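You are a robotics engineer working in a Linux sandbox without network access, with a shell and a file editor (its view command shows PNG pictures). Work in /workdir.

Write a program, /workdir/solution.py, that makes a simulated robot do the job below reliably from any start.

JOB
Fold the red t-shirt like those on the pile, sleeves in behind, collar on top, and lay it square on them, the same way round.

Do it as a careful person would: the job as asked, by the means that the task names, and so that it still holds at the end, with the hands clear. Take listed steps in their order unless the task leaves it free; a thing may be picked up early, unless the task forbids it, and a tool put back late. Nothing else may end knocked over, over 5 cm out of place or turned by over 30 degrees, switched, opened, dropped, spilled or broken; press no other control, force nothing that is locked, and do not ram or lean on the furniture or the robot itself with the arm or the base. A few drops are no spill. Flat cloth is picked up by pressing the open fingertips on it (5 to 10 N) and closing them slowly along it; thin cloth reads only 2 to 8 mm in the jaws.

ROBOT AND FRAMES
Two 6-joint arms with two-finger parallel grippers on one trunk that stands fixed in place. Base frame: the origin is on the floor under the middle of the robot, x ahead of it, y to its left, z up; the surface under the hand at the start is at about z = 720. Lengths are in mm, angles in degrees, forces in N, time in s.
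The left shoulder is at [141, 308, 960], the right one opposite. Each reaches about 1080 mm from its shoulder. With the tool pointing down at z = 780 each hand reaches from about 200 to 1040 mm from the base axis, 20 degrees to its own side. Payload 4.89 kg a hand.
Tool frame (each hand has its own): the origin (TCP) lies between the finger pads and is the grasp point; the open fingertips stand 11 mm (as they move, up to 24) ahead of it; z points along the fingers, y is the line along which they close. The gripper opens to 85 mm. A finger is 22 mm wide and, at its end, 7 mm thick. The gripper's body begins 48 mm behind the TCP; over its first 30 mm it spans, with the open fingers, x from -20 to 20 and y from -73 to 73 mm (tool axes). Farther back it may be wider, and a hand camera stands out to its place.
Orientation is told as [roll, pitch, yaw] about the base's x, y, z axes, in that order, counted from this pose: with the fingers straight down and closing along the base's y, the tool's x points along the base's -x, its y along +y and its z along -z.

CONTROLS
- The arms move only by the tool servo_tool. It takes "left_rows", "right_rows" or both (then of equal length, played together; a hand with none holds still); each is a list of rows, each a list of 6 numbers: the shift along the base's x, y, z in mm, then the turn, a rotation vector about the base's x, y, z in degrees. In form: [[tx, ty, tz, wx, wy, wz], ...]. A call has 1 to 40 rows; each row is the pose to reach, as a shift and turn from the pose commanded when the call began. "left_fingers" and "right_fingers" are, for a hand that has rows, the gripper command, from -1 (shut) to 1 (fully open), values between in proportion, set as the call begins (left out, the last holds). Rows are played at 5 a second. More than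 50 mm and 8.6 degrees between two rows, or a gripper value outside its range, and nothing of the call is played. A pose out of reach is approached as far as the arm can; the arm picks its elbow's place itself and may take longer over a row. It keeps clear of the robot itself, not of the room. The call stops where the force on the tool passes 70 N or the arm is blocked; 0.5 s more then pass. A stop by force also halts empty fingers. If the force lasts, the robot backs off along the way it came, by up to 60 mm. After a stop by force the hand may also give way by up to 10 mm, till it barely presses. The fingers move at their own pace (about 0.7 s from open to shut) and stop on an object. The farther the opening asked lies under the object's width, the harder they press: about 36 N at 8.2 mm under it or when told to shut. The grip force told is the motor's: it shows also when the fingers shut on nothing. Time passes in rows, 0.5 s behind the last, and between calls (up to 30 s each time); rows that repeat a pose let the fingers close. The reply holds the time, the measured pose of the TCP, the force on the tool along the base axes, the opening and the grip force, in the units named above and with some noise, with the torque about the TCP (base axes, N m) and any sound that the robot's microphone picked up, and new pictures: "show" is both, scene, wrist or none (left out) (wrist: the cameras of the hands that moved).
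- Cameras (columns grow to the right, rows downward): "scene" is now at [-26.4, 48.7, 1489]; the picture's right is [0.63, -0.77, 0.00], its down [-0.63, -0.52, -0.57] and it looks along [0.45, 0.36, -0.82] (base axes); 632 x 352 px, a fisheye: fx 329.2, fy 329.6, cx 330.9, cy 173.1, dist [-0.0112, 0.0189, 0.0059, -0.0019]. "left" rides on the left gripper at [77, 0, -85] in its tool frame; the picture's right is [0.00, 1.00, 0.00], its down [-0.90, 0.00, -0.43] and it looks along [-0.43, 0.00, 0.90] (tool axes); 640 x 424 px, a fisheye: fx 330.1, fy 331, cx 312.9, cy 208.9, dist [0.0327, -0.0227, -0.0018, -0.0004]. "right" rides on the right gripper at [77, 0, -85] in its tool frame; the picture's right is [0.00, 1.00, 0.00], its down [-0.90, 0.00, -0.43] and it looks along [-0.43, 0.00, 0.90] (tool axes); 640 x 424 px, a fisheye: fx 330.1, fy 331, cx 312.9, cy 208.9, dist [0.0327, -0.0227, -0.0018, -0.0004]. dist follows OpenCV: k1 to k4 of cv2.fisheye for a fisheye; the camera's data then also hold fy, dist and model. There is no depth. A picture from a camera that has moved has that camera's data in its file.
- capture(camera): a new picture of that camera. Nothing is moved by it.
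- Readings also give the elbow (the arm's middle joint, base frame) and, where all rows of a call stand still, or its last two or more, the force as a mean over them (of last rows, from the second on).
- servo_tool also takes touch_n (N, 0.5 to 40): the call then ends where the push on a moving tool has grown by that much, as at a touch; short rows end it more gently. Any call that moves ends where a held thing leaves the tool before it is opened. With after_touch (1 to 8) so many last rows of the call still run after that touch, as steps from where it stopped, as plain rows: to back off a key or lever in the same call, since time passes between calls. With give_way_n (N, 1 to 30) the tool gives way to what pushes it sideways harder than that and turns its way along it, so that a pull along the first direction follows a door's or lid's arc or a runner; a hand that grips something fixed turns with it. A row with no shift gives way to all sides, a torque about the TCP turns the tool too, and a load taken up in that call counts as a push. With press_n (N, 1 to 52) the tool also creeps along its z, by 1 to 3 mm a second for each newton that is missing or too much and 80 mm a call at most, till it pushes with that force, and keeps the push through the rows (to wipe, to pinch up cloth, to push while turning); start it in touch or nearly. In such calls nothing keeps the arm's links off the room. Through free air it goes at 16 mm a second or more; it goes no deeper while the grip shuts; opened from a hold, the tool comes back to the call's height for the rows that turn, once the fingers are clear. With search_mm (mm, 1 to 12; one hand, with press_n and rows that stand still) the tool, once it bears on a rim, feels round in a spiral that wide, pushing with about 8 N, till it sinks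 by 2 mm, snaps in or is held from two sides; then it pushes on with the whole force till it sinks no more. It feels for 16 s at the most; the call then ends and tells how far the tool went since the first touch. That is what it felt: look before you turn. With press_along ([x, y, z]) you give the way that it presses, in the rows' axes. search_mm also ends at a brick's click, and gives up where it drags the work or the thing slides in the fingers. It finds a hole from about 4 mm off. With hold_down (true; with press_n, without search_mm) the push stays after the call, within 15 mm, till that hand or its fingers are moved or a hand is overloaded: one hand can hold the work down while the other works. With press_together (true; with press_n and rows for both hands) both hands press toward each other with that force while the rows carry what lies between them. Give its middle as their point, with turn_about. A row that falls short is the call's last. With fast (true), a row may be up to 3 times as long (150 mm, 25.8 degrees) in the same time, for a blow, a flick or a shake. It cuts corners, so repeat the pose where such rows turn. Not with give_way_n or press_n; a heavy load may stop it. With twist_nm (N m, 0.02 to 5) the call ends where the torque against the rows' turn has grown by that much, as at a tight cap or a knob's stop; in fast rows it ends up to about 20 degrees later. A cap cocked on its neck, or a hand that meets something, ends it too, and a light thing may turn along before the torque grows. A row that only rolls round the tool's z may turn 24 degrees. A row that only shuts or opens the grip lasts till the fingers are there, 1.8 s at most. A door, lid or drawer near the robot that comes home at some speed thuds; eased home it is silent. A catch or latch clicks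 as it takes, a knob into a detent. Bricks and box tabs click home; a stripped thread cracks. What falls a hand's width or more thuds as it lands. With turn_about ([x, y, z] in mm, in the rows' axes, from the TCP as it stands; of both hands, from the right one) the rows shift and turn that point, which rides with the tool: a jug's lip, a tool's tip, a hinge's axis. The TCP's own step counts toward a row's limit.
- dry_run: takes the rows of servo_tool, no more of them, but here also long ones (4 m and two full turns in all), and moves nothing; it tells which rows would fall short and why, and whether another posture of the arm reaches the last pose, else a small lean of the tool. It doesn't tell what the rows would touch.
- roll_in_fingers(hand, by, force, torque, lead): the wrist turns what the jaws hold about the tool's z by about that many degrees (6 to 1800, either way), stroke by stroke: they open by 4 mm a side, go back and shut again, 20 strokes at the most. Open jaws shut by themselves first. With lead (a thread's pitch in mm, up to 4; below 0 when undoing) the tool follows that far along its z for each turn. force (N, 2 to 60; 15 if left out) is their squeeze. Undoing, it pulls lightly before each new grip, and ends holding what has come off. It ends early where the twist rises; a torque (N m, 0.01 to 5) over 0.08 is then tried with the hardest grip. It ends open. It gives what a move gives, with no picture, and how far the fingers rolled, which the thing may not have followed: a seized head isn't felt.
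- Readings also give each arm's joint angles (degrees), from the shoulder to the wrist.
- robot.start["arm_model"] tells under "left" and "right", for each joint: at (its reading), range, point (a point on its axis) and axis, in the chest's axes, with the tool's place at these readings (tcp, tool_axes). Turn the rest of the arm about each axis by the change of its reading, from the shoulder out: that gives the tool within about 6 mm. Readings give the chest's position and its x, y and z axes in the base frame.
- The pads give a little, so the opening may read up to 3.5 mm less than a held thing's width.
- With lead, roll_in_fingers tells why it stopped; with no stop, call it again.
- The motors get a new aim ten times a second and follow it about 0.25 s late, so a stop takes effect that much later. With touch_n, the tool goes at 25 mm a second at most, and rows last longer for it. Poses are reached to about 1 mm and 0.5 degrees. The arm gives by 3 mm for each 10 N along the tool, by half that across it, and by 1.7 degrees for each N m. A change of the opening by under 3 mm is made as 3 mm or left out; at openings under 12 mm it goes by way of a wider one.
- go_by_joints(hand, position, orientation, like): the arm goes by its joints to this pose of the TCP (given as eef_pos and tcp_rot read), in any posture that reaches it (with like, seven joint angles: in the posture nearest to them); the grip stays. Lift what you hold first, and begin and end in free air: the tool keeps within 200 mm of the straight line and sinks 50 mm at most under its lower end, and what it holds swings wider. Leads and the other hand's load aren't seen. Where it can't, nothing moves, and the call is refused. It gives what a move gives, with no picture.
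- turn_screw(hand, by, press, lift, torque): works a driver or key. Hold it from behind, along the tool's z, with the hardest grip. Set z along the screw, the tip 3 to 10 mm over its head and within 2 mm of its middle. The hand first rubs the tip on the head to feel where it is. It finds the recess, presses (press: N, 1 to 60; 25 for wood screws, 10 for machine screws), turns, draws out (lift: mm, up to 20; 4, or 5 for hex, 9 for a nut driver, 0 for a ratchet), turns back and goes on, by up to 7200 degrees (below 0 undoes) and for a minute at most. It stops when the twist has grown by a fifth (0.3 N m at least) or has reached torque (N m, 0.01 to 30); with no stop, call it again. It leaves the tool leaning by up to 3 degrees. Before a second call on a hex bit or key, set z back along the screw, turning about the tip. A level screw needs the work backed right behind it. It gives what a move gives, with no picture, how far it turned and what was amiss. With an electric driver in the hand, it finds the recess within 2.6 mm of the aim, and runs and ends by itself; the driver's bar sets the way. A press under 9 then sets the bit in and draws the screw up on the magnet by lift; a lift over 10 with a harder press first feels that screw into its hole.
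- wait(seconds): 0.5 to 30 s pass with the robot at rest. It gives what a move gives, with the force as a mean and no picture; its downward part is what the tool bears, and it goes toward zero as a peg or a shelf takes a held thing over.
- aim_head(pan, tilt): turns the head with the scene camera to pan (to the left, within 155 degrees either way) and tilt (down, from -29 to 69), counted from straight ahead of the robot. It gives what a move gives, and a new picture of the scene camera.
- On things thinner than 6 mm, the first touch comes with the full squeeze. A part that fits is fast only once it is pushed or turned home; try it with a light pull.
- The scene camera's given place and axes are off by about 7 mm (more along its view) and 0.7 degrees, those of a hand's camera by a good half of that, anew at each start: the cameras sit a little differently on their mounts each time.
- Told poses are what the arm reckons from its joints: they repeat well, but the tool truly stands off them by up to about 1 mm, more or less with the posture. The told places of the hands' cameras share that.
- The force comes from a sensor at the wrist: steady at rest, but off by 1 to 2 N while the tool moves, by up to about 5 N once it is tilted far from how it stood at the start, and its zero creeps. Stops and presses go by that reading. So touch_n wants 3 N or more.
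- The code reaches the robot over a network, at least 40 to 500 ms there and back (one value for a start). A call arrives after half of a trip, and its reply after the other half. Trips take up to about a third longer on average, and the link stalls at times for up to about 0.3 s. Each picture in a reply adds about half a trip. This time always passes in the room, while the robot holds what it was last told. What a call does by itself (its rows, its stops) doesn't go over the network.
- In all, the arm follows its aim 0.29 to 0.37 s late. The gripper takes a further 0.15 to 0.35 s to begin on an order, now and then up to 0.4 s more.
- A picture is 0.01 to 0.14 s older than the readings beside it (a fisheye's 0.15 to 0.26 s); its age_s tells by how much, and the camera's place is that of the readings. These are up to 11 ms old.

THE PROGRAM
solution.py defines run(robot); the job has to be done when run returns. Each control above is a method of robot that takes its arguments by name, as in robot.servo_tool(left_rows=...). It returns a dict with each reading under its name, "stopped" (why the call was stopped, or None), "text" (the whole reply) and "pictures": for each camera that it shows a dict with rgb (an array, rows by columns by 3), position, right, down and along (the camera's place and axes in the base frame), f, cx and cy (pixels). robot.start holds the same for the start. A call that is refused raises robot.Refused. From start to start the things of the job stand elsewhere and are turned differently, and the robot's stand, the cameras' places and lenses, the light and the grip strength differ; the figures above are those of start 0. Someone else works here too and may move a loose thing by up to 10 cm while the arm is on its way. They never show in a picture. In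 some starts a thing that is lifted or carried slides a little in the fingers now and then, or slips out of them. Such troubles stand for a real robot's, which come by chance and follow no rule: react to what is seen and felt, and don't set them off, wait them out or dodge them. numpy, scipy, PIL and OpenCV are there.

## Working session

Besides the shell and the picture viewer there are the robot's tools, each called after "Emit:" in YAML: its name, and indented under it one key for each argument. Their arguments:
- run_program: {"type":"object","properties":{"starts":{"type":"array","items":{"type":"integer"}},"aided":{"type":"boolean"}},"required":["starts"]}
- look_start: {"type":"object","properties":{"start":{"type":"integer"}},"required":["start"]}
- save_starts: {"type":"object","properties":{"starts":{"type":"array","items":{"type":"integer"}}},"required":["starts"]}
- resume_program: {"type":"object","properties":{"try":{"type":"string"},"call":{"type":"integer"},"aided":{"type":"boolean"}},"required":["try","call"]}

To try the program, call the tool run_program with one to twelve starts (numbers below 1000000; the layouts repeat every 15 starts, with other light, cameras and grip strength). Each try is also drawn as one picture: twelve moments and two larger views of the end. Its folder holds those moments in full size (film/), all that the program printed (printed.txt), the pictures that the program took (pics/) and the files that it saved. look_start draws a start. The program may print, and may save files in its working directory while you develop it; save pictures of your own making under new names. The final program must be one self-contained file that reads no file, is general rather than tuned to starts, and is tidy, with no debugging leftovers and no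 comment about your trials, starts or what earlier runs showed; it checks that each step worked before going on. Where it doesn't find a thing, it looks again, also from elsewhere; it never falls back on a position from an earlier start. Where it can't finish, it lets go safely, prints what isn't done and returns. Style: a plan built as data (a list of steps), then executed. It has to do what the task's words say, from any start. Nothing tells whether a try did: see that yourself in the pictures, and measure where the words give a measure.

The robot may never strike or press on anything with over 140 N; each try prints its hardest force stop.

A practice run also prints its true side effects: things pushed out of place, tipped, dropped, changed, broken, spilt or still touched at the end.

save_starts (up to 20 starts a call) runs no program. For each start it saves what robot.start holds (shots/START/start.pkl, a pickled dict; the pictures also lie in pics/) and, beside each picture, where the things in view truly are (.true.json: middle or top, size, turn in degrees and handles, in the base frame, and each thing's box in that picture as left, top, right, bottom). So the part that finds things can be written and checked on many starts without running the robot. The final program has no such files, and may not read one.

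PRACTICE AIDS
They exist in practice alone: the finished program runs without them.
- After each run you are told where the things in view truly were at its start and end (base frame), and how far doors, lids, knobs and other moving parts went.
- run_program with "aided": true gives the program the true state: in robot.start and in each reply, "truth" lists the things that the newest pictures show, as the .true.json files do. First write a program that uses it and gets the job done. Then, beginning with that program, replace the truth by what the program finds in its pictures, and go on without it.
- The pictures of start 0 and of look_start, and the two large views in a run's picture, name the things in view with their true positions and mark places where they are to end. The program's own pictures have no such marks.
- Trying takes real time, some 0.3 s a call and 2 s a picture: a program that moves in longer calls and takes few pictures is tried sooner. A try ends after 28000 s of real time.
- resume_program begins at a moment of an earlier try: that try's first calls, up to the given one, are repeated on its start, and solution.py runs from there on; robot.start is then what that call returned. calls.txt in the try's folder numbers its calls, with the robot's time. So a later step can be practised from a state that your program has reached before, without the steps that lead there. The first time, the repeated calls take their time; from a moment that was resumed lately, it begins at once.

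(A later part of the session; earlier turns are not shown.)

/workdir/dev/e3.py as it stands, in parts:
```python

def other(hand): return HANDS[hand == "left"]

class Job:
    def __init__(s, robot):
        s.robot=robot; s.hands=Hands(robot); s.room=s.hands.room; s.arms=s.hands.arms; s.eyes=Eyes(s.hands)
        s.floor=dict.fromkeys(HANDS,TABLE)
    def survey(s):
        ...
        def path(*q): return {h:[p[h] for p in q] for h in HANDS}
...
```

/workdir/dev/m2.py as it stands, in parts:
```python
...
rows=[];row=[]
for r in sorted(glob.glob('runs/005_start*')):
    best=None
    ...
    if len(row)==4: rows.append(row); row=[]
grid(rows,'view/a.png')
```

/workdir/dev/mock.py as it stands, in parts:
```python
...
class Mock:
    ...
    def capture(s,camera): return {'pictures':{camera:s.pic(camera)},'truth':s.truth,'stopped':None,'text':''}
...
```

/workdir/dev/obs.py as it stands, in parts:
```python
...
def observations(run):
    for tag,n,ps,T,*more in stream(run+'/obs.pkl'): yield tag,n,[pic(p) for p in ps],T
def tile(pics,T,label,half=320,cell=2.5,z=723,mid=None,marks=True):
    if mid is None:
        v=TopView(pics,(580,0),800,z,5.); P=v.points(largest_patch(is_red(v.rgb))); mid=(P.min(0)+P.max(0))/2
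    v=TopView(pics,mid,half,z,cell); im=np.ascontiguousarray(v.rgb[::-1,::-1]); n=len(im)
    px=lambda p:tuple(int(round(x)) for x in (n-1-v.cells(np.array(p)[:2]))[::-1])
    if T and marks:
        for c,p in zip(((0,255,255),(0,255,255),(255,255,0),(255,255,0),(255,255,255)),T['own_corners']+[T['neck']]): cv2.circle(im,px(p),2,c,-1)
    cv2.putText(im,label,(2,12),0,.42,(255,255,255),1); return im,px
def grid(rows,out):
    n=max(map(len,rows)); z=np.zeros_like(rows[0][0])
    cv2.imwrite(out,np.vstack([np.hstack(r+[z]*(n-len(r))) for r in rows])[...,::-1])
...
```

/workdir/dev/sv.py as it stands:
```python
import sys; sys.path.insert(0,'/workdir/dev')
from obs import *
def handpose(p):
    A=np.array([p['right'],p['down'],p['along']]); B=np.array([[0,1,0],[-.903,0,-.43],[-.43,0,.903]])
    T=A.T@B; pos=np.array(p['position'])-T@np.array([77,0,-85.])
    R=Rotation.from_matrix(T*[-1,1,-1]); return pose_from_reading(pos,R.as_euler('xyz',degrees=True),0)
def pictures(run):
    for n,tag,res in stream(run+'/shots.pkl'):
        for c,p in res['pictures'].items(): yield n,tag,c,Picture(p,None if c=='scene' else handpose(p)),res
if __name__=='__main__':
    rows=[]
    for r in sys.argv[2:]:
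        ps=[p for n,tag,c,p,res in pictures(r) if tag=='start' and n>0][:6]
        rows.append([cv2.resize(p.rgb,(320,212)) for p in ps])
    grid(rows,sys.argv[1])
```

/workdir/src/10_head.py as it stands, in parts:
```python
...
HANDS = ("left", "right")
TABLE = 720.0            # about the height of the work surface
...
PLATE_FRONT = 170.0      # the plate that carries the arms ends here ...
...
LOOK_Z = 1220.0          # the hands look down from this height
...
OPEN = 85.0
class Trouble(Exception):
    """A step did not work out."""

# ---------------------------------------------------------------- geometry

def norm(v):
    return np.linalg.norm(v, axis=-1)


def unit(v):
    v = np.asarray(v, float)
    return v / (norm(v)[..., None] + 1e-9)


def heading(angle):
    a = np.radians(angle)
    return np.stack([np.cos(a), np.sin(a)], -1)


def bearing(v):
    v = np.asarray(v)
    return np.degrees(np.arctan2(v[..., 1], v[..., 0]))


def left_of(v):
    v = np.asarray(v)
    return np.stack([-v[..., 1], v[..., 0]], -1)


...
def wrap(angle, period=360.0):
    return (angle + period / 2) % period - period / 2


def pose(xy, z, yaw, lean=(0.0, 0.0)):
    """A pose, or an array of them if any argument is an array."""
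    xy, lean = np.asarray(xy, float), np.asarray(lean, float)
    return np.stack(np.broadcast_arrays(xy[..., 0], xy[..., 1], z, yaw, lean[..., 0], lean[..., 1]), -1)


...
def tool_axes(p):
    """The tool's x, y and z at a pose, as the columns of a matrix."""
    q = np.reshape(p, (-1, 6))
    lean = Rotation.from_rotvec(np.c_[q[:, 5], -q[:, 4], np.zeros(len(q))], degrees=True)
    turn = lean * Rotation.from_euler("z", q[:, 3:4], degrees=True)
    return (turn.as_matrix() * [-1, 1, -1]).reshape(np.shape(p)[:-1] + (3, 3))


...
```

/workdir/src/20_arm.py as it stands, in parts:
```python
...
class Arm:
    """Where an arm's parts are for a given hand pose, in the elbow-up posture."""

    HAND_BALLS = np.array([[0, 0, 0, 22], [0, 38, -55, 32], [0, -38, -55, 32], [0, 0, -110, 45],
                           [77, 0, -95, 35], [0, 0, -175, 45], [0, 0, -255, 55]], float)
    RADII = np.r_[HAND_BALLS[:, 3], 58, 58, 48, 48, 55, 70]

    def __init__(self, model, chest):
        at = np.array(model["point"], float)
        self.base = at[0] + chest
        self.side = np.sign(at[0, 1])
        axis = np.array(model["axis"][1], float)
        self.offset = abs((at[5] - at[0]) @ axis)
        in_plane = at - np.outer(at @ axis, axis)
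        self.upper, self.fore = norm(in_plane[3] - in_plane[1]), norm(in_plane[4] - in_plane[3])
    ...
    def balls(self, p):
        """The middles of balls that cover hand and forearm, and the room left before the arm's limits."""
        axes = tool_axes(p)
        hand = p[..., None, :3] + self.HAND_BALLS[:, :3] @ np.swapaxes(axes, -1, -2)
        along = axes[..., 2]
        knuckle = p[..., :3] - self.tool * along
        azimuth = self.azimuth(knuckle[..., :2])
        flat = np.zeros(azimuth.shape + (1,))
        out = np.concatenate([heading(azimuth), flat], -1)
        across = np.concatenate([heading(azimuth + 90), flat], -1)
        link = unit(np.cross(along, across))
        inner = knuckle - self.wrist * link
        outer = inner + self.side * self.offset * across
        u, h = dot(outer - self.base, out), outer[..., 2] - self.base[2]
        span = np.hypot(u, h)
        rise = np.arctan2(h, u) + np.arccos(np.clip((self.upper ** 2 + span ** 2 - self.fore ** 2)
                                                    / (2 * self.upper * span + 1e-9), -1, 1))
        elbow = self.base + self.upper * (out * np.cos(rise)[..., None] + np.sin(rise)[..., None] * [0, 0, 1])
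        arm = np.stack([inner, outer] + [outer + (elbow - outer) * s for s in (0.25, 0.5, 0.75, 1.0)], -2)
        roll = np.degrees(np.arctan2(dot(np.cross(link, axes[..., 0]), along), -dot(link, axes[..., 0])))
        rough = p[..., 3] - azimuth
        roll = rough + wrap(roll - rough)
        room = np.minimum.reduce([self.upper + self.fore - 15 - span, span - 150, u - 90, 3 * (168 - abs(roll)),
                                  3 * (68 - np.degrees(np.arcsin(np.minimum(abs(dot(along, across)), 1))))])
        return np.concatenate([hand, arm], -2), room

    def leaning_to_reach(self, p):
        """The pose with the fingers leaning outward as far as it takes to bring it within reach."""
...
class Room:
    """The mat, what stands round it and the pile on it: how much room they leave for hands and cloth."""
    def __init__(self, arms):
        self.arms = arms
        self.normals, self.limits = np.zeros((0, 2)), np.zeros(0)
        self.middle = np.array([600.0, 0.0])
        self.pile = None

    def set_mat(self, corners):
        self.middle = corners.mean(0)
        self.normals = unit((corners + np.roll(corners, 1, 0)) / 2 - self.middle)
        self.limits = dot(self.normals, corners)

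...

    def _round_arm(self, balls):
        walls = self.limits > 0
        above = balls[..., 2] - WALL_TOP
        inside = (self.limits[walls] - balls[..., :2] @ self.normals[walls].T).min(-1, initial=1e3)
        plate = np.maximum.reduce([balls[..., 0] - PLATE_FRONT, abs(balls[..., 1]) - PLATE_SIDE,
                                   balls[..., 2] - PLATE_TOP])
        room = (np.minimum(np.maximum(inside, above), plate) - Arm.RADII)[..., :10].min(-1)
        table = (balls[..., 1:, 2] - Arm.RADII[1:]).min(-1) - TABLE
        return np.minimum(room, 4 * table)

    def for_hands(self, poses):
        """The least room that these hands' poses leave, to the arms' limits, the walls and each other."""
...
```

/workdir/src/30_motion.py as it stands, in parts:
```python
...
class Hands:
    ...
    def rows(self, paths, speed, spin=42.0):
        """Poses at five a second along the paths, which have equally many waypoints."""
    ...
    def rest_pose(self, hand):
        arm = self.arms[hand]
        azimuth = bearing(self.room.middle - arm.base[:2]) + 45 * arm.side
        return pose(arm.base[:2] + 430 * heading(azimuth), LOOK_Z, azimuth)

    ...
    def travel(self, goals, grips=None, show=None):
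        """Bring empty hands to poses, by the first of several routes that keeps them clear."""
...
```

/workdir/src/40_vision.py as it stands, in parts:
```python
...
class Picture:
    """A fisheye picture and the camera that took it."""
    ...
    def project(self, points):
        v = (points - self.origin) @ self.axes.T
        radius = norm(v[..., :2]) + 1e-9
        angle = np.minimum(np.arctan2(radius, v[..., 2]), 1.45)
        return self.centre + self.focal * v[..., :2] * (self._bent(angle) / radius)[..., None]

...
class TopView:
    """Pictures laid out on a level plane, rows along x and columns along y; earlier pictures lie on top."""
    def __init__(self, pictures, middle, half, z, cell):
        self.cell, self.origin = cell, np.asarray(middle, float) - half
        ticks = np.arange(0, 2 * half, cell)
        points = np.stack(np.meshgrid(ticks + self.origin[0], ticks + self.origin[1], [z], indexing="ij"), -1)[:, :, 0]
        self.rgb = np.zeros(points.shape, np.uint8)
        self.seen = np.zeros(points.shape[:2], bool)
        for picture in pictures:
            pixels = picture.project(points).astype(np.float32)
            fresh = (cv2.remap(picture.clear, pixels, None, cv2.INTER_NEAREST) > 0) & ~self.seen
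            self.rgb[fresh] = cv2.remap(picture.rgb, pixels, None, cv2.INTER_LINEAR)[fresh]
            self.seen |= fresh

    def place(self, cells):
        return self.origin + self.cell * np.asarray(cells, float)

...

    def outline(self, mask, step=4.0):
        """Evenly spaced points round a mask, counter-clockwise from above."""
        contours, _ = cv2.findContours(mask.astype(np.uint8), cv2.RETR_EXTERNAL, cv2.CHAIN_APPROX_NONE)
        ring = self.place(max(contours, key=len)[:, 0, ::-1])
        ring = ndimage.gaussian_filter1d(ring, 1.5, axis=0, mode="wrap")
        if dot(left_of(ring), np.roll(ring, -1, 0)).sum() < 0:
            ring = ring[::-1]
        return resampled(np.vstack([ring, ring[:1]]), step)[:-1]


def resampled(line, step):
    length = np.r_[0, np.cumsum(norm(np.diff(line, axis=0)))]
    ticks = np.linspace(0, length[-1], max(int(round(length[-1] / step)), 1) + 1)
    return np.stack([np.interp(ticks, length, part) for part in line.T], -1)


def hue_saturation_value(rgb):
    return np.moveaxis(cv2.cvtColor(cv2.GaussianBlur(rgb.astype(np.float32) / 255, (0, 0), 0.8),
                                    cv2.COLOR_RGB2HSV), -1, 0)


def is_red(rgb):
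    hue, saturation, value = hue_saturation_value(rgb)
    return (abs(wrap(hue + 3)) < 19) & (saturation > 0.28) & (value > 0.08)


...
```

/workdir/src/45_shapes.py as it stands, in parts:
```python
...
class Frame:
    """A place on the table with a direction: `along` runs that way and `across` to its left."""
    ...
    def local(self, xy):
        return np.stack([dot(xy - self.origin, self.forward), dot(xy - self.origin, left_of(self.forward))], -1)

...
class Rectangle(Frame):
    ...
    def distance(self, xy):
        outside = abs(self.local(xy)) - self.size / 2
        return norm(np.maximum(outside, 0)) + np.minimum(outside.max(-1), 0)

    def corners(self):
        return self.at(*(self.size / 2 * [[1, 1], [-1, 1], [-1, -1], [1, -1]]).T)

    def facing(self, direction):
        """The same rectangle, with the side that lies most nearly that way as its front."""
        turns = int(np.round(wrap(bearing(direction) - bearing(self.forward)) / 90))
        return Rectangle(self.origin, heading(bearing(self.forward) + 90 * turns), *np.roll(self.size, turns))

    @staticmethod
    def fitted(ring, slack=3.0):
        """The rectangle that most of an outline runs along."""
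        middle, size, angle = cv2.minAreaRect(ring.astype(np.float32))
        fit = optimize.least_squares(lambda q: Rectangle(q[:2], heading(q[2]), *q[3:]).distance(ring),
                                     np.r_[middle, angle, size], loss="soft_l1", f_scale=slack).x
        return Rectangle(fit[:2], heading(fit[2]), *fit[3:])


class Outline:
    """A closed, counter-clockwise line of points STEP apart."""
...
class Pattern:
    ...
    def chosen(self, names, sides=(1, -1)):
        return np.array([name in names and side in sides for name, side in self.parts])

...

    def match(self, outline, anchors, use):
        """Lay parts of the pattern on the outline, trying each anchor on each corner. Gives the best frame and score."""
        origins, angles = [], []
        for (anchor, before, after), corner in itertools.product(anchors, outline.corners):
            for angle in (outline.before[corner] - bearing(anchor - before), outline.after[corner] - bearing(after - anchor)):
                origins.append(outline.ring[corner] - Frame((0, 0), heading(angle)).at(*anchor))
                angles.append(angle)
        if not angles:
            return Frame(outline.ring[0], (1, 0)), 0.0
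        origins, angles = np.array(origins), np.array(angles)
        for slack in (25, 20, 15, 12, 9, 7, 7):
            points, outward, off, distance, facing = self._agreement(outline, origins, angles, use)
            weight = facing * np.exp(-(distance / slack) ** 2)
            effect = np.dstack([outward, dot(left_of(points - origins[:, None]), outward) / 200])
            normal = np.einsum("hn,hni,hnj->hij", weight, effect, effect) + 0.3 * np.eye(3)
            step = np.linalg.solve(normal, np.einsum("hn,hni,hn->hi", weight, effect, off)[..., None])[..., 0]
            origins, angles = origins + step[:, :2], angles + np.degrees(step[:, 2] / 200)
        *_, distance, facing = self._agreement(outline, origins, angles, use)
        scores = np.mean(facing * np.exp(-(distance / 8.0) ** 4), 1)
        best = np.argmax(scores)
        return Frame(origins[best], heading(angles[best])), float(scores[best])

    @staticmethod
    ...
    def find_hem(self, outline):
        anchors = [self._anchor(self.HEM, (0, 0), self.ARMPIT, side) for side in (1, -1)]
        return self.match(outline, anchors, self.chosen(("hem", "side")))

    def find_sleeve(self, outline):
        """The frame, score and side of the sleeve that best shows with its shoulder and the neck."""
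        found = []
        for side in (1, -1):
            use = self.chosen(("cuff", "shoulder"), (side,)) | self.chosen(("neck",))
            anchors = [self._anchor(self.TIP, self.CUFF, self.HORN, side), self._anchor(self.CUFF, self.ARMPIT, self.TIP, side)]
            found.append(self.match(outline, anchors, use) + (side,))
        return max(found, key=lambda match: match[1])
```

```bash
cd /workdir && python3 - <<'EOF'
p='src/20_arm.py'; s=open(p).read()
s=s.replace('''    RADII = np.r_[HAND_BALLS[:, 3], 58, 58, 48, 48, 55, 70]
''','''    RADII = np.r_[HAND_BALLS[:, 3], 58, 58, 48, 48, 55, 70, 70, 62, 62, 80]
''')
s=s.replace('''        arm = np.stack([inner, outer] + [outer + (elbow - outer) * s for s in (0.25, 0.5, 0.75, 1.0)], -2)
''','''        beside = -self.side * self.offset * across
        arm = np.stack([inner, outer] + [outer + (elbow - outer) * s for s in (0.25, 0.5, 0.75, 1.0)]
                       + [self.base + beside + (elbow - self.base) * s for s in (1.0, 0.67, 0.33, 0.0)], -2)
''')
s=s.replace("cover hand and forearm","cover hand and arm")
s=s.replace('''    def set_mat(self, corners):
        self.middle = corners.mean(0)
''','''    def set_mat(self, mat):
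        self.mat, self.middle, corners = mat, mat.origin, mat.corners()
''')
s=s.replace('''        self.pile = None

''','''        self.mat = self.pile = None
        self.pile_top = TABLE

''')
s=s.replace('''    def _round_arm(self, balls):''','''    def floor(self, xy):
        """The highest thing that open fingers may meet at this place."""
        return self.pile_top if self.pile is not None and self.pile.distance(xy) < 65 else TABLE

    def _round_arm(self, balls):''')
open(p,'w').write(s)

p='src/40_vision.py'; s=open(p).read()
a=s.index('def hue_saturation_value')
s=s[:a]+'''class Colours:
    """Sorts the cells of a view by colour, relative to how the mat looks in it."""

    def __init__(self, rgb):
        smooth = cv2.GaussianBlur(rgb.astype(np.float32) / 255, (0, 0), 0.8)
        self.hue, self.saturation, self.value = hue, saturation, value = np.moveaxis(
            cv2.cvtColor(smooth, cv2.COLOR_RGB2HSV), -1, 0)
        self.red = (abs(wrap(hue + 3)) < 19) & (saturation > 0.28) & (value > 0.08)
        blue = (abs(hue - 214) < 19) & (saturation > 0.2) & (value > 0.08)
        mat_hue, mat_saturation = (np.median(hue[blue]), np.percentile(saturation[blue], 70)) if blue.any() else (210, 0.5)
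        self.mat = (abs(hue - mat_hue) < 12) & (saturation > 0.68 * mat_saturation) & (value > 0.08)
        self.dyed = (abs(wrap(hue - mat_hue)) > 13) & (saturation > 0.3) & (value > 0.15) & ~self.red


def largest_patch(mask, cleaning=1):
    labels, count = ndimage.label(ndimage.binary_opening(mask, iterations=cleaning))
    if count == 0:
        return labels > 0
    return labels == 1 + np.argmax(np.bincount(labels.ravel())[1:])


def hull_of(mask):
    hull = np.zeros(mask.shape, np.uint8)
    cv2.fillConvexPoly(hull, cv2.convexHull(cv2.findNonZero(mask.astype(np.uint8))), 1)
    return hull > 0
'''
s=s.replace('''        self.seen = np.zeros(points.shape[:2], bool)
        for picture in pictures:
            pixels = picture.project(points).astype(np.float32)
            fresh = (cv2.remap(picture.clear, pixels, None, cv2.INTER_NEAREST) > 0) & ~self.seen
            self.rgb[fresh] = cv2.remap(picture.rgb, pixels, None, cv2.INTER_LINEAR)[fresh]
            self.seen |= fresh
''','''        self.seen = np.zeros(points.shape[:2], bool)
        for picture in pictures:
            pixels = picture.project(points).astype(np.float32)
            fresh = (cv2.remap(picture.clear, pixels, None, cv2.INTER_NEAREST) > 0) & ~self.seen
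            self.rgb[fresh] = cv2.remap(picture.rgb, pixels, None, cv2.INTER_LINEAR)[fresh]
            self.seen |= fresh
        self.colours, self.grid = Colours(self.rgb), points[..., :2]
''')
s=s.replace('''    def outline(self, mask, step=4.0):
        """Evenly spaced points round a mask, counter-clockwise from above."""
''','''    def cut_off(self, mask):
        """The places where a patch runs out of sight."""
        return self.points(mask & ndimage.binary_dilation(~self.seen, iterations=3, border_value=1))

    def outline(self, mask):
''')
s=s.replace("return resampled(np.vstack([ring, ring[:1]]), step)[:-1]","return Outline(resampled(np.vstack([ring, ring[:1]]), Outline.STEP)[:-1])")
open(p,'w').write(s)

p='src/45_shapes.py'; s=open(p).read()
s=s.replace('''        scores = np.mean(facing * np.exp(-(distance / 8.0) ** 4), 1)
''','''        scores = np.mean(facing * np.exp(-(distance / 8.0) ** 4), 1)
        along, across = np.moveaxis(Frame(origins[:, None], heading(angles)[:, None]).local(outline.ring), -1, 0)
        scores -= np.mean(stray(along, across), 1)
''').replace("def match(self, outline, anchors, use):","def match(self, outline, anchors, use, stray):")
s=s.replace('''        return self.match(outline, anchors, self.chosen(("hem", "side")))''','''        return self.match(outline, anchors, self.chosen(("hem", "side")),
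                          lambda along, across: 2 * ((along < -20) | (along < 170) & (abs(across) > self.HEM[1] + 25)))''')
s=s.replace('''            found.append(self.match(outline, anchors, use) + (side,))''','''            found.append(self.match(outline, anchors, use, lambda along, across: along > self.HORN[0] + 30) + (side,))''')
open(p,'w').write(s)
EOF
cat > src/50_eyes.py <<'EOF'


# ---------------------------------------------------------------- looking

class Shirt:
    """The red shirt as a view from above shows it."""

    def __init__(self, view):
        colours, self.view = view.colours, view
        red = largest_patch(colours.red)
        if red.sum() * view.cell ** 2 < 8000:
            raise Trouble("the red shirt is not in sight")
        pale = (colours.saturation < 0.24) | (abs(colours.hue - 45) < 20)
        printed = pale & hull_of(red) & (colours.value > 0.9 * np.median(colours.value[red]))
        printed = ndimage.binary_opening(printed, iterations=2)
        self.mask = ndimage.binary_fill_holes(largest_patch(red | ndimage.binary_dilation(printed)))
        self.points, self.outline = view.points(self.mask), view.outline(self.mask)
        self.area = len(self.points) * view.cell ** 2
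        self.print_area = (printed & self.mask).sum() * view.cell ** 2
        self.middle = (self.points.min(0) + self.points.max(0)) / 2

    def inside(self, tip, by=18.0):
        """A place just inside a tip of the outline, and the way that the tip points."""
        out = unit(tip - self.points[norm(self.points - tip) < 45].mean(0))
        return tip - by * out, out

    def bulk(self, tip):
        """Which share of the ground round a tip is covered: little where a thin corner sticks out."""
        return np.sum(norm(self.points - tip) < 55) * self.view.cell ** 2 / (np.pi * 55 ** 2)


class Eyes:
    """Takes pictures with the hands' cameras and finds things in them."""

    def __init__(self, hands):
        self.hands, self.room = hands, hands.room
        start = hands.reading["pictures"]
        self.mount = {hand: (start[hand]["position"] - hands.at[hand][:3]) @ tool_axes(hands.at[hand])
                      for hand in HANDS}
        self.error = {hand: np.zeros(2) for hand in HANDS}

    def picture(self, hand):
        at = self.hands.at[hand]
        picture = Picture(self.hands.robot.capture(camera=hand)["pictures"][hand], at)
        picture.origin[:2] -= self.error[hand] @ [heading(at[3]), heading(at[3] + 90)]
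        return picture

    def pose_with_camera_at(self, hand, xy, z, yaw, lean=(0.0, 0.0)):
        p = pose(xy, z, yaw, lean)
        p[:2] -= (tool_axes(p) @ self.mount[hand])[:2]
        return p

    def within_reach(self, hand, xy, reach=560.0):
        base = self.hands.arms[hand].base[:2]
        return base + unit(xy - base) * np.clip(norm(xy - base), 300, reach)

    def look_pose(self, hand, target, forward, aside=0.0, z=LOOK_Z):
        """A pose that has the target in the middle of the part of the picture that the fingers leave free."""
        height = z + 85 - TABLE
        camera = self.within_reach(hand, target - 0.2 * height * forward + aside * left_of(forward),
                                   560 + 0.8 * (LOOK_Z - z))
        slant = unit(target - camera) * np.degrees(np.arctan2(norm(target - camera), height))
        p = self.pose_with_camera_at(hand, camera, z, bearing(forward), slant - 17 * forward)
        return self.hands.arms[hand].leaning_to_reach(p)

    def look(self, target):
        """A picture of a place from either hand; the one from more nearly above comes first."""
        forward = unit(target)
        options = [{hand: self.look_pose(hand, target, forward, apart * self.hands.arms[hand].side) for hand in HANDS}
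                   for apart in (120, 160, 210, 280, 360)]
        goals = max(options, key=lambda option: min(self.room.for_hands(option), 5))
        self.hands.travel(goals, grips=dict.fromkeys(HANDS, OPEN))
        return sorted(map(self.picture, HANDS), key=lambda picture: norm(picture.origin[:2] - target))

    def look_closely(self, target, hand, forward=None, z=1130.0):
        """One picture from nearer by, with the other hand out of the way."""
        forward = unit(target - self.hands.arms[hand].base[:2]) if forward is None else forward
        self.hands.travel({hand: self.look_pose(hand, target, forward, z=z), other(hand): self.hands.rest_pose(other(hand))},
                          grips=dict.fromkeys(HANDS, OPEN))
        return self.picture(hand)

    def look_round(self):
        """Pictures of the whole work surface."""
        pictures = []
        for back, turn in ((0, 0), (35, 0), (0, -45)):
            goals = {hand: self.hands.rest_pose(hand) for hand in HANDS}
            for hand, goal in goals.items():
                goal[2:] += [-2 * back, turn * self.hands.arms[hand].side, *(-back * heading(goal[3]))]
            self.hands.travel(goals, grips=dict.fromkeys(HANDS, OPEN))
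            pictures += map(self.picture, HANDS)
        return pictures

    def spot_shirt(self, pictures):
        """Roughly where the shirt is: the largest red patch that lies on or against the mat."""
        view = TopView(pictures, self.room.middle, 900, TABLE, 4.0)
        near_mat = ndimage.distance_transform_edt(~largest_patch(view.colours.mat, 2)) * view.cell < 150
        points = view.points(largest_patch(view.colours.red & near_mat))
        return points.mean(0) if len(points) * view.cell ** 2 > 3000 else None

    def shirt(self, near, z=TABLE + 4):
        """The whole shirt from above. Looks again if it isn't where expected or is cut off."""
        for _ in range(4):
            pictures = self.look(near)
            try:
                shirt = Shirt(TopView(pictures, near, 480, z, 2.0))
            except Trouble:
                found = self.spot_shirt(pictures + self.look_round())
                near = self.room.middle if found is None else found
                continue
            if norm(shirt.middle - near) > 90:
                near = shirt.middle
                continue
            cut = shirt.view.cut_off(shirt.mask)
            if len(cut):
                shirt = Shirt(TopView(pictures + self.look((cut.mean(0) + near) / 2), shirt.middle, 480, z, 2.0))
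            return shirt
        raise Trouble("the red shirt is not in sight")

    def mat(self, pictures):
        """The rectangle that most pictures show as mat."""
        votes = 0
        for picture in pictures:
            view = TopView([picture], self.room.middle, 1000, TABLE, 4.0)
            counts = view.seen & (norm(view.grid - picture.origin[:2]) < 850) & (view.grid[..., 0] > PLATE_FRONT - 20)
            votes = votes + counts * np.where(view.colours.mat, 1.0, -0.7)
        patch = largest_patch(votes > 0, 4)
        if patch.sum() * view.cell ** 2 < 3e5:
            raise Trouble("the mat is not in sight")
        ring = view.outline(hull_of(patch)).ring
        return Rectangle.fitted(ring, view.outline(patch).ring)

    def top_of_pile(self, pictures, near, half, z, cell):
        """The view, and the patch of it that the uppermost folded shirt fills."""
        view = TopView(pictures, near, half, z, cell)
        dyed = view.colours.dyed & (self.room.mat.distance(view.grid) < 15)
        patch = largest_patch(dyed, int(16 / cell))
        if patch.sum() * cell ** 2 < 8000:
            raise Trouble("the pile is not in sight")
        alike = abs(wrap(view.colours.hue - np.median(view.colours.hue[patch]))) < 30
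        return view, ndimage.binary_fill_holes(largest_patch(dyed & alike, 2))

    def pile(self, near, hand):
        """The uppermost folded shirt, with its collar to the front."""
        for _ in range(4):
            picture = self.look_closely(near, hand)
            view, patch = self.top_of_pile([picture], near, 320, self.room.pile_top - 6, 1.5)
            ring = view.outline(patch).ring
            if len(view.cut_off(patch)) or norm(ring.mean(0) - near) > 60:
                near = ring.mean(0)
                continue
            return folded_shape(ring)
        raise Trouble("the pile is not wholly in sight")

    def calibrate(self, hand, landmark):
        """Find by how much a camera misplaces things: turned about itself, it has to see the shirt stay put."""
        camera = self.within_reach(hand, landmark - 170 * unit(landmark - self.hands.arms[hand].base[:2]), 580)
        yaws = bearing(landmark - camera) + np.array([-45.0, 45.0])
        found = []
        for yaw in yaws:
            self.hands.travel({hand: self.pose_with_camera_at(hand, camera, LOOK_Z, yaw),
                               other(hand): self.hands.rest_pose(other(hand))})
            view = TopView([self.picture(hand)], landmark, 300, TABLE, 1.5)
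            found.append(view.points(largest_patch(view.colours.red)))
        if min(map(len, found)) > 1000 and abs(len(found[0]) / len(found[1]) - 1) < 0.04:
            turns = [np.array([heading(yaw), heading(yaw + 90)]).T for yaw in yaws]
            error = np.linalg.solve(turns[0] - turns[1], found[0].mean(0) - found[1].mean(0))
            if norm(error) < 16:
                self.error[hand] += error
EOF
python3 - <<'EOF'
p='/workdir/src/45_shapes.py'; s=open(p).read()
s=s.replace('''    def fitted(ring, slack=3.0):
        """The rectangle that most of an outline runs along."""
        middle, size, angle = cv2.minAreaRect(ring.astype(np.float32))
        fit = optimize.least_squares(lambda q: Rectangle(q[:2], heading(q[2]), *q[3:]).distance(ring),
                                     np.r_[middle, angle, size], loss="soft_l1", f_scale=slack).x
        return Rectangle(fit[:2], heading(fit[2]), *fit[3:])
''','''    def fitted(ring):
        """The rectangle that most of an outline runs along."""
        middle, size, angle = cv2.minAreaRect(ring.astype(np.float32))
        fit = np.r_[middle, angle, size]
        for slack in (12.0, 3.0):
            fit = optimize.least_squares(lambda q: Rectangle(q[:2], heading(q[2]), *q[3:]).distance(ring), fit,
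                                         loss="cauchy", f_scale=slack).x
        return Rectangle(fit[:2], heading(fit[2]), *fit[3:])

    def reaching(self, ring):
        """The same rectangle with its front moved to the foremost point of an outline."""
        back, front = -self.size[0] / 2, self.local(ring)[:, 0].max()
        return Rectangle(self.at((back + front) / 2), self.forward, front - back, self.size[1])


def folded_shape(ring):
    """The rectangle round a folded shirt, whose front is the side with the hollow of the neck."""
    box = Rectangle.fitted(ring)
    sides = [box.facing(heading(bearing(box.forward) + turn)) for turn in (0, 90, 180, 270)]

    def hollow(side):
        along, across = side.local(ring).T
        near, share = along > side.size[0] / 4, abs(across) / side.size[1]
        return along[near & (share > 0.2) & (share < 0.36)].max(initial=0) - along[near & (share < 0.08)].max(initial=0)

    return max(sides, key=hollow).reaching(ring)
''')
open(p,'w').write(s)
p='/workdir/src/50_eyes.py'; s=open(p).read()
s=s.replace('''        ring = view.outline(hull_of(patch)).ring
        return Rectangle.fitted(ring, view.outline(patch).ring)
''','''        return Rectangle.fitted(view.outline(patch).ring)
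''')
open(p,'w').write(s)
p='/workdir/src/10_head.py'; s=open(p).read()
s=s.replace('''# ---------------------------------------------------------------- geometry
''','''def other(hand):
    return HANDS[hand == "left"]


# ---------------------------------------------------------------- geometry
''')
open(p,'w').write(s)
p='/workdir/dev/obs.py'; s=open(p).read()
s=s.replace("is_red(v.rgb)","v.colours.red"); open(p,'w').write(s)
EOF
cat > dev/m3.py <<'EOF'
import sys; sys.path.insert(0,'/workdir/dev')
from sv import *
row=[];rows=[]
for r in sorted(glob.glob('runs/005_start*')):
    allp=[(n,tag,c,p,res) for n,tag,c,p,res in pictures(r) if n<60]
    ps=[p for n,tag,c,p,res in allp if tag=='start' and n>0][:6]
    E=Eyes.__new__(Eyes); E.room=Room({}); m=E.mat(ps); E.room.set_mat(m)
    t=[t for n,tag,c,p,res in allp for t in res.get('truth',[]) if 'teal' in t['name']][0]
    v,patch=E.top_of_pile(ps[::-1],m.origin,800,755,4.); c=v.points(patch).mean(0); out=[]
    for n,tag,cam,p,res in allp:
        if cam=='scene' or n==0: continue
        try: v,patch=E.top_of_pile([p],c,320,756,1.5)
        except Trouble: continue
        if len(v.cut_off(patch)): continue
        f=folded_shape(v.outline(patch).ring); T=Frame(t['centre'][:2],heading(t['yaw']+90))
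        out.append((round(norm(p.origin[:2]-c)),T.local(f.origin).round().astype(int).tolist(),round(wrap(bearing(f.forward)-t['yaw']-90),1),f.size.round().astype(int).tolist()))
    print(r[9:],m.origin.round(),m.size.round(),round(wrap(bearing(m.forward),90),1),(c-t['centre'][:2]).round(),*[str(o).replace('np.float64','') for o in sorted(out)[:4]],'worst',max([abs(o[2]) for o in out] or [0]))
    tag,n,ps,T=next(observations(r)); S=Shirt(TopView(ps,T['centre'][:2],480,724,2.)); im,px=tile(ps,T,r[9:],170,1.)
    for i in S.outline.corners: q=S.outline.ring[i]; cv2.putText(im,f'{S.bulk(q):.2f}',px(q),0,.45,(255,255,255),1)
    row.append(im)
    if len(row)==4: rows.append(row); row=[]
grid(rows,'view/a.png')
EOF
python3 dev/m3.py
```

```text
start0 [635. 246.] [ 786. 1187.] -0.0 [-8. 11.] (315, [-5, 10], (1.3), [214, 170]) (356, [-8, 13], (1.4), [214, 170]) (356, [-6, 13], (0.9), [214, 170]) (457, [-9, 9], (0.7), [215, 172]) worst 1.4
start1 [589. -13.] [ 792. 1198.] 0.5 [-1. -6.] (174, [2, -7], (1.1), [217, 175]) (183, [2, -6], (-0.5), [216, 179]) (246, [0, -7], (0.9), [216, 175]) (322, [1, -7], (0.7), [217, 176]) worst 1.1
start10 [635.  40.] [1199.  799.] -0.2 [-10.  -5.] (303, [-9, -1], (1.5), [213, 173]) (303, [-9, 0], (1.4), [213, 173]) (304, [-9, 0], (1.5), [214, 173]) (476, [-18, 4], (1.3), [214, 172]) worst 1.5
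start12 [690.  87.] [1194.  794.] -0.3 [-7. -3.] (272, [-7, 2], (0.5), [212, 172]) (272, [-6, 2], (0.4), [212, 172]) (294, [-6, 2], (0.6), [212, 172]) (300, [-9, 0], (0.0), [213, 171]) worst 1.0
start13 [591.  42.] [1196.  797.] -0.1 [-1.  2.] (225, [-2, -3], (0.5), [215, 176]) (245, [4, 1], (1.9), [216, 173]) (298, [3, 2], (1.5), [214, 173]) (298, [3, 2], (1.7), [215, 173]) worst 1.9
start14 [591.  -7.] [1203.  800.] -0.1 [-6. -5.] (480, [-4, -4], (1.1), [219, 177]) (510, [-5, -4], (0.9), [219, 178]) (510, [-4, -5], (1.2), [220, 178]) (694, [-4, -4], (0.4), [216, 178]) worst 1.2
start3 [593.  -8.] [ 792. 1199.] 0.3 [ 2. -4.] (228, [4, -4], (1.3), [218, 176]) (229, [5, -3], (1.3), [218, 175]) (255, [3, -4], (1.5), [218, 176]) (258, [1, -2], (-0.4), [219, 182]) worst 1.5
start4 [587. -10.] [ 790. 1204.] 0.5 [ 0. -5.] (227, [-3, -7], (-0.4), [215, 178]) (262, [2, -5], (1.1), [216, 174]) (271, [1, -5], (0.7), [215, 174]) (271, [1, -4], (1.0), [215, 174]) worst 1.6
start5 [693. 191.] [ 799. 1194.] -0.2 [ 1. -2.] (351, [2, -2], (1.2), [218, 175]) (351, [2, -2], (1.3), [218, 175]) (576, [-10, -10], (0.1), [218, 180]) (580, [-8, -12], (0.5), [219, 181]) worst 1.3
start6 [596.  95.] [1196.  792.] -0.0 [-1.  3.] (241, [-1, 3], (0.3), [215, 173]) (241, [-1, 3], (0.6), [215, 173]) (270, [0, 1], (0.8), [216, 173]) (275, [-1, 3], (0.7), [216, 173]) worst 0.8
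start7 [641.  40.] [1193.  796.] -0.3 [-9.  1.] (199, [-5, -1], (-0.9), [216, 180]) (200, [-6, -2], (0.6), [216, 175]) (312, [-8, -2], (0.6), [216, 174]) (447, [1, -6], (-0.3), [216, 175]) worst 0.9
start9 [645.  -8.] [1204.  802.] -0.3 [ 1. -6.] (265, [2, -6], (1.3), [216, 173]) (265, [2, -5], (1.4), [216, 173]) (279, [1, -6], (1.1), [215, 173]) (300, [4, -4], (1.1), [216, 173]) worst 1.4
```

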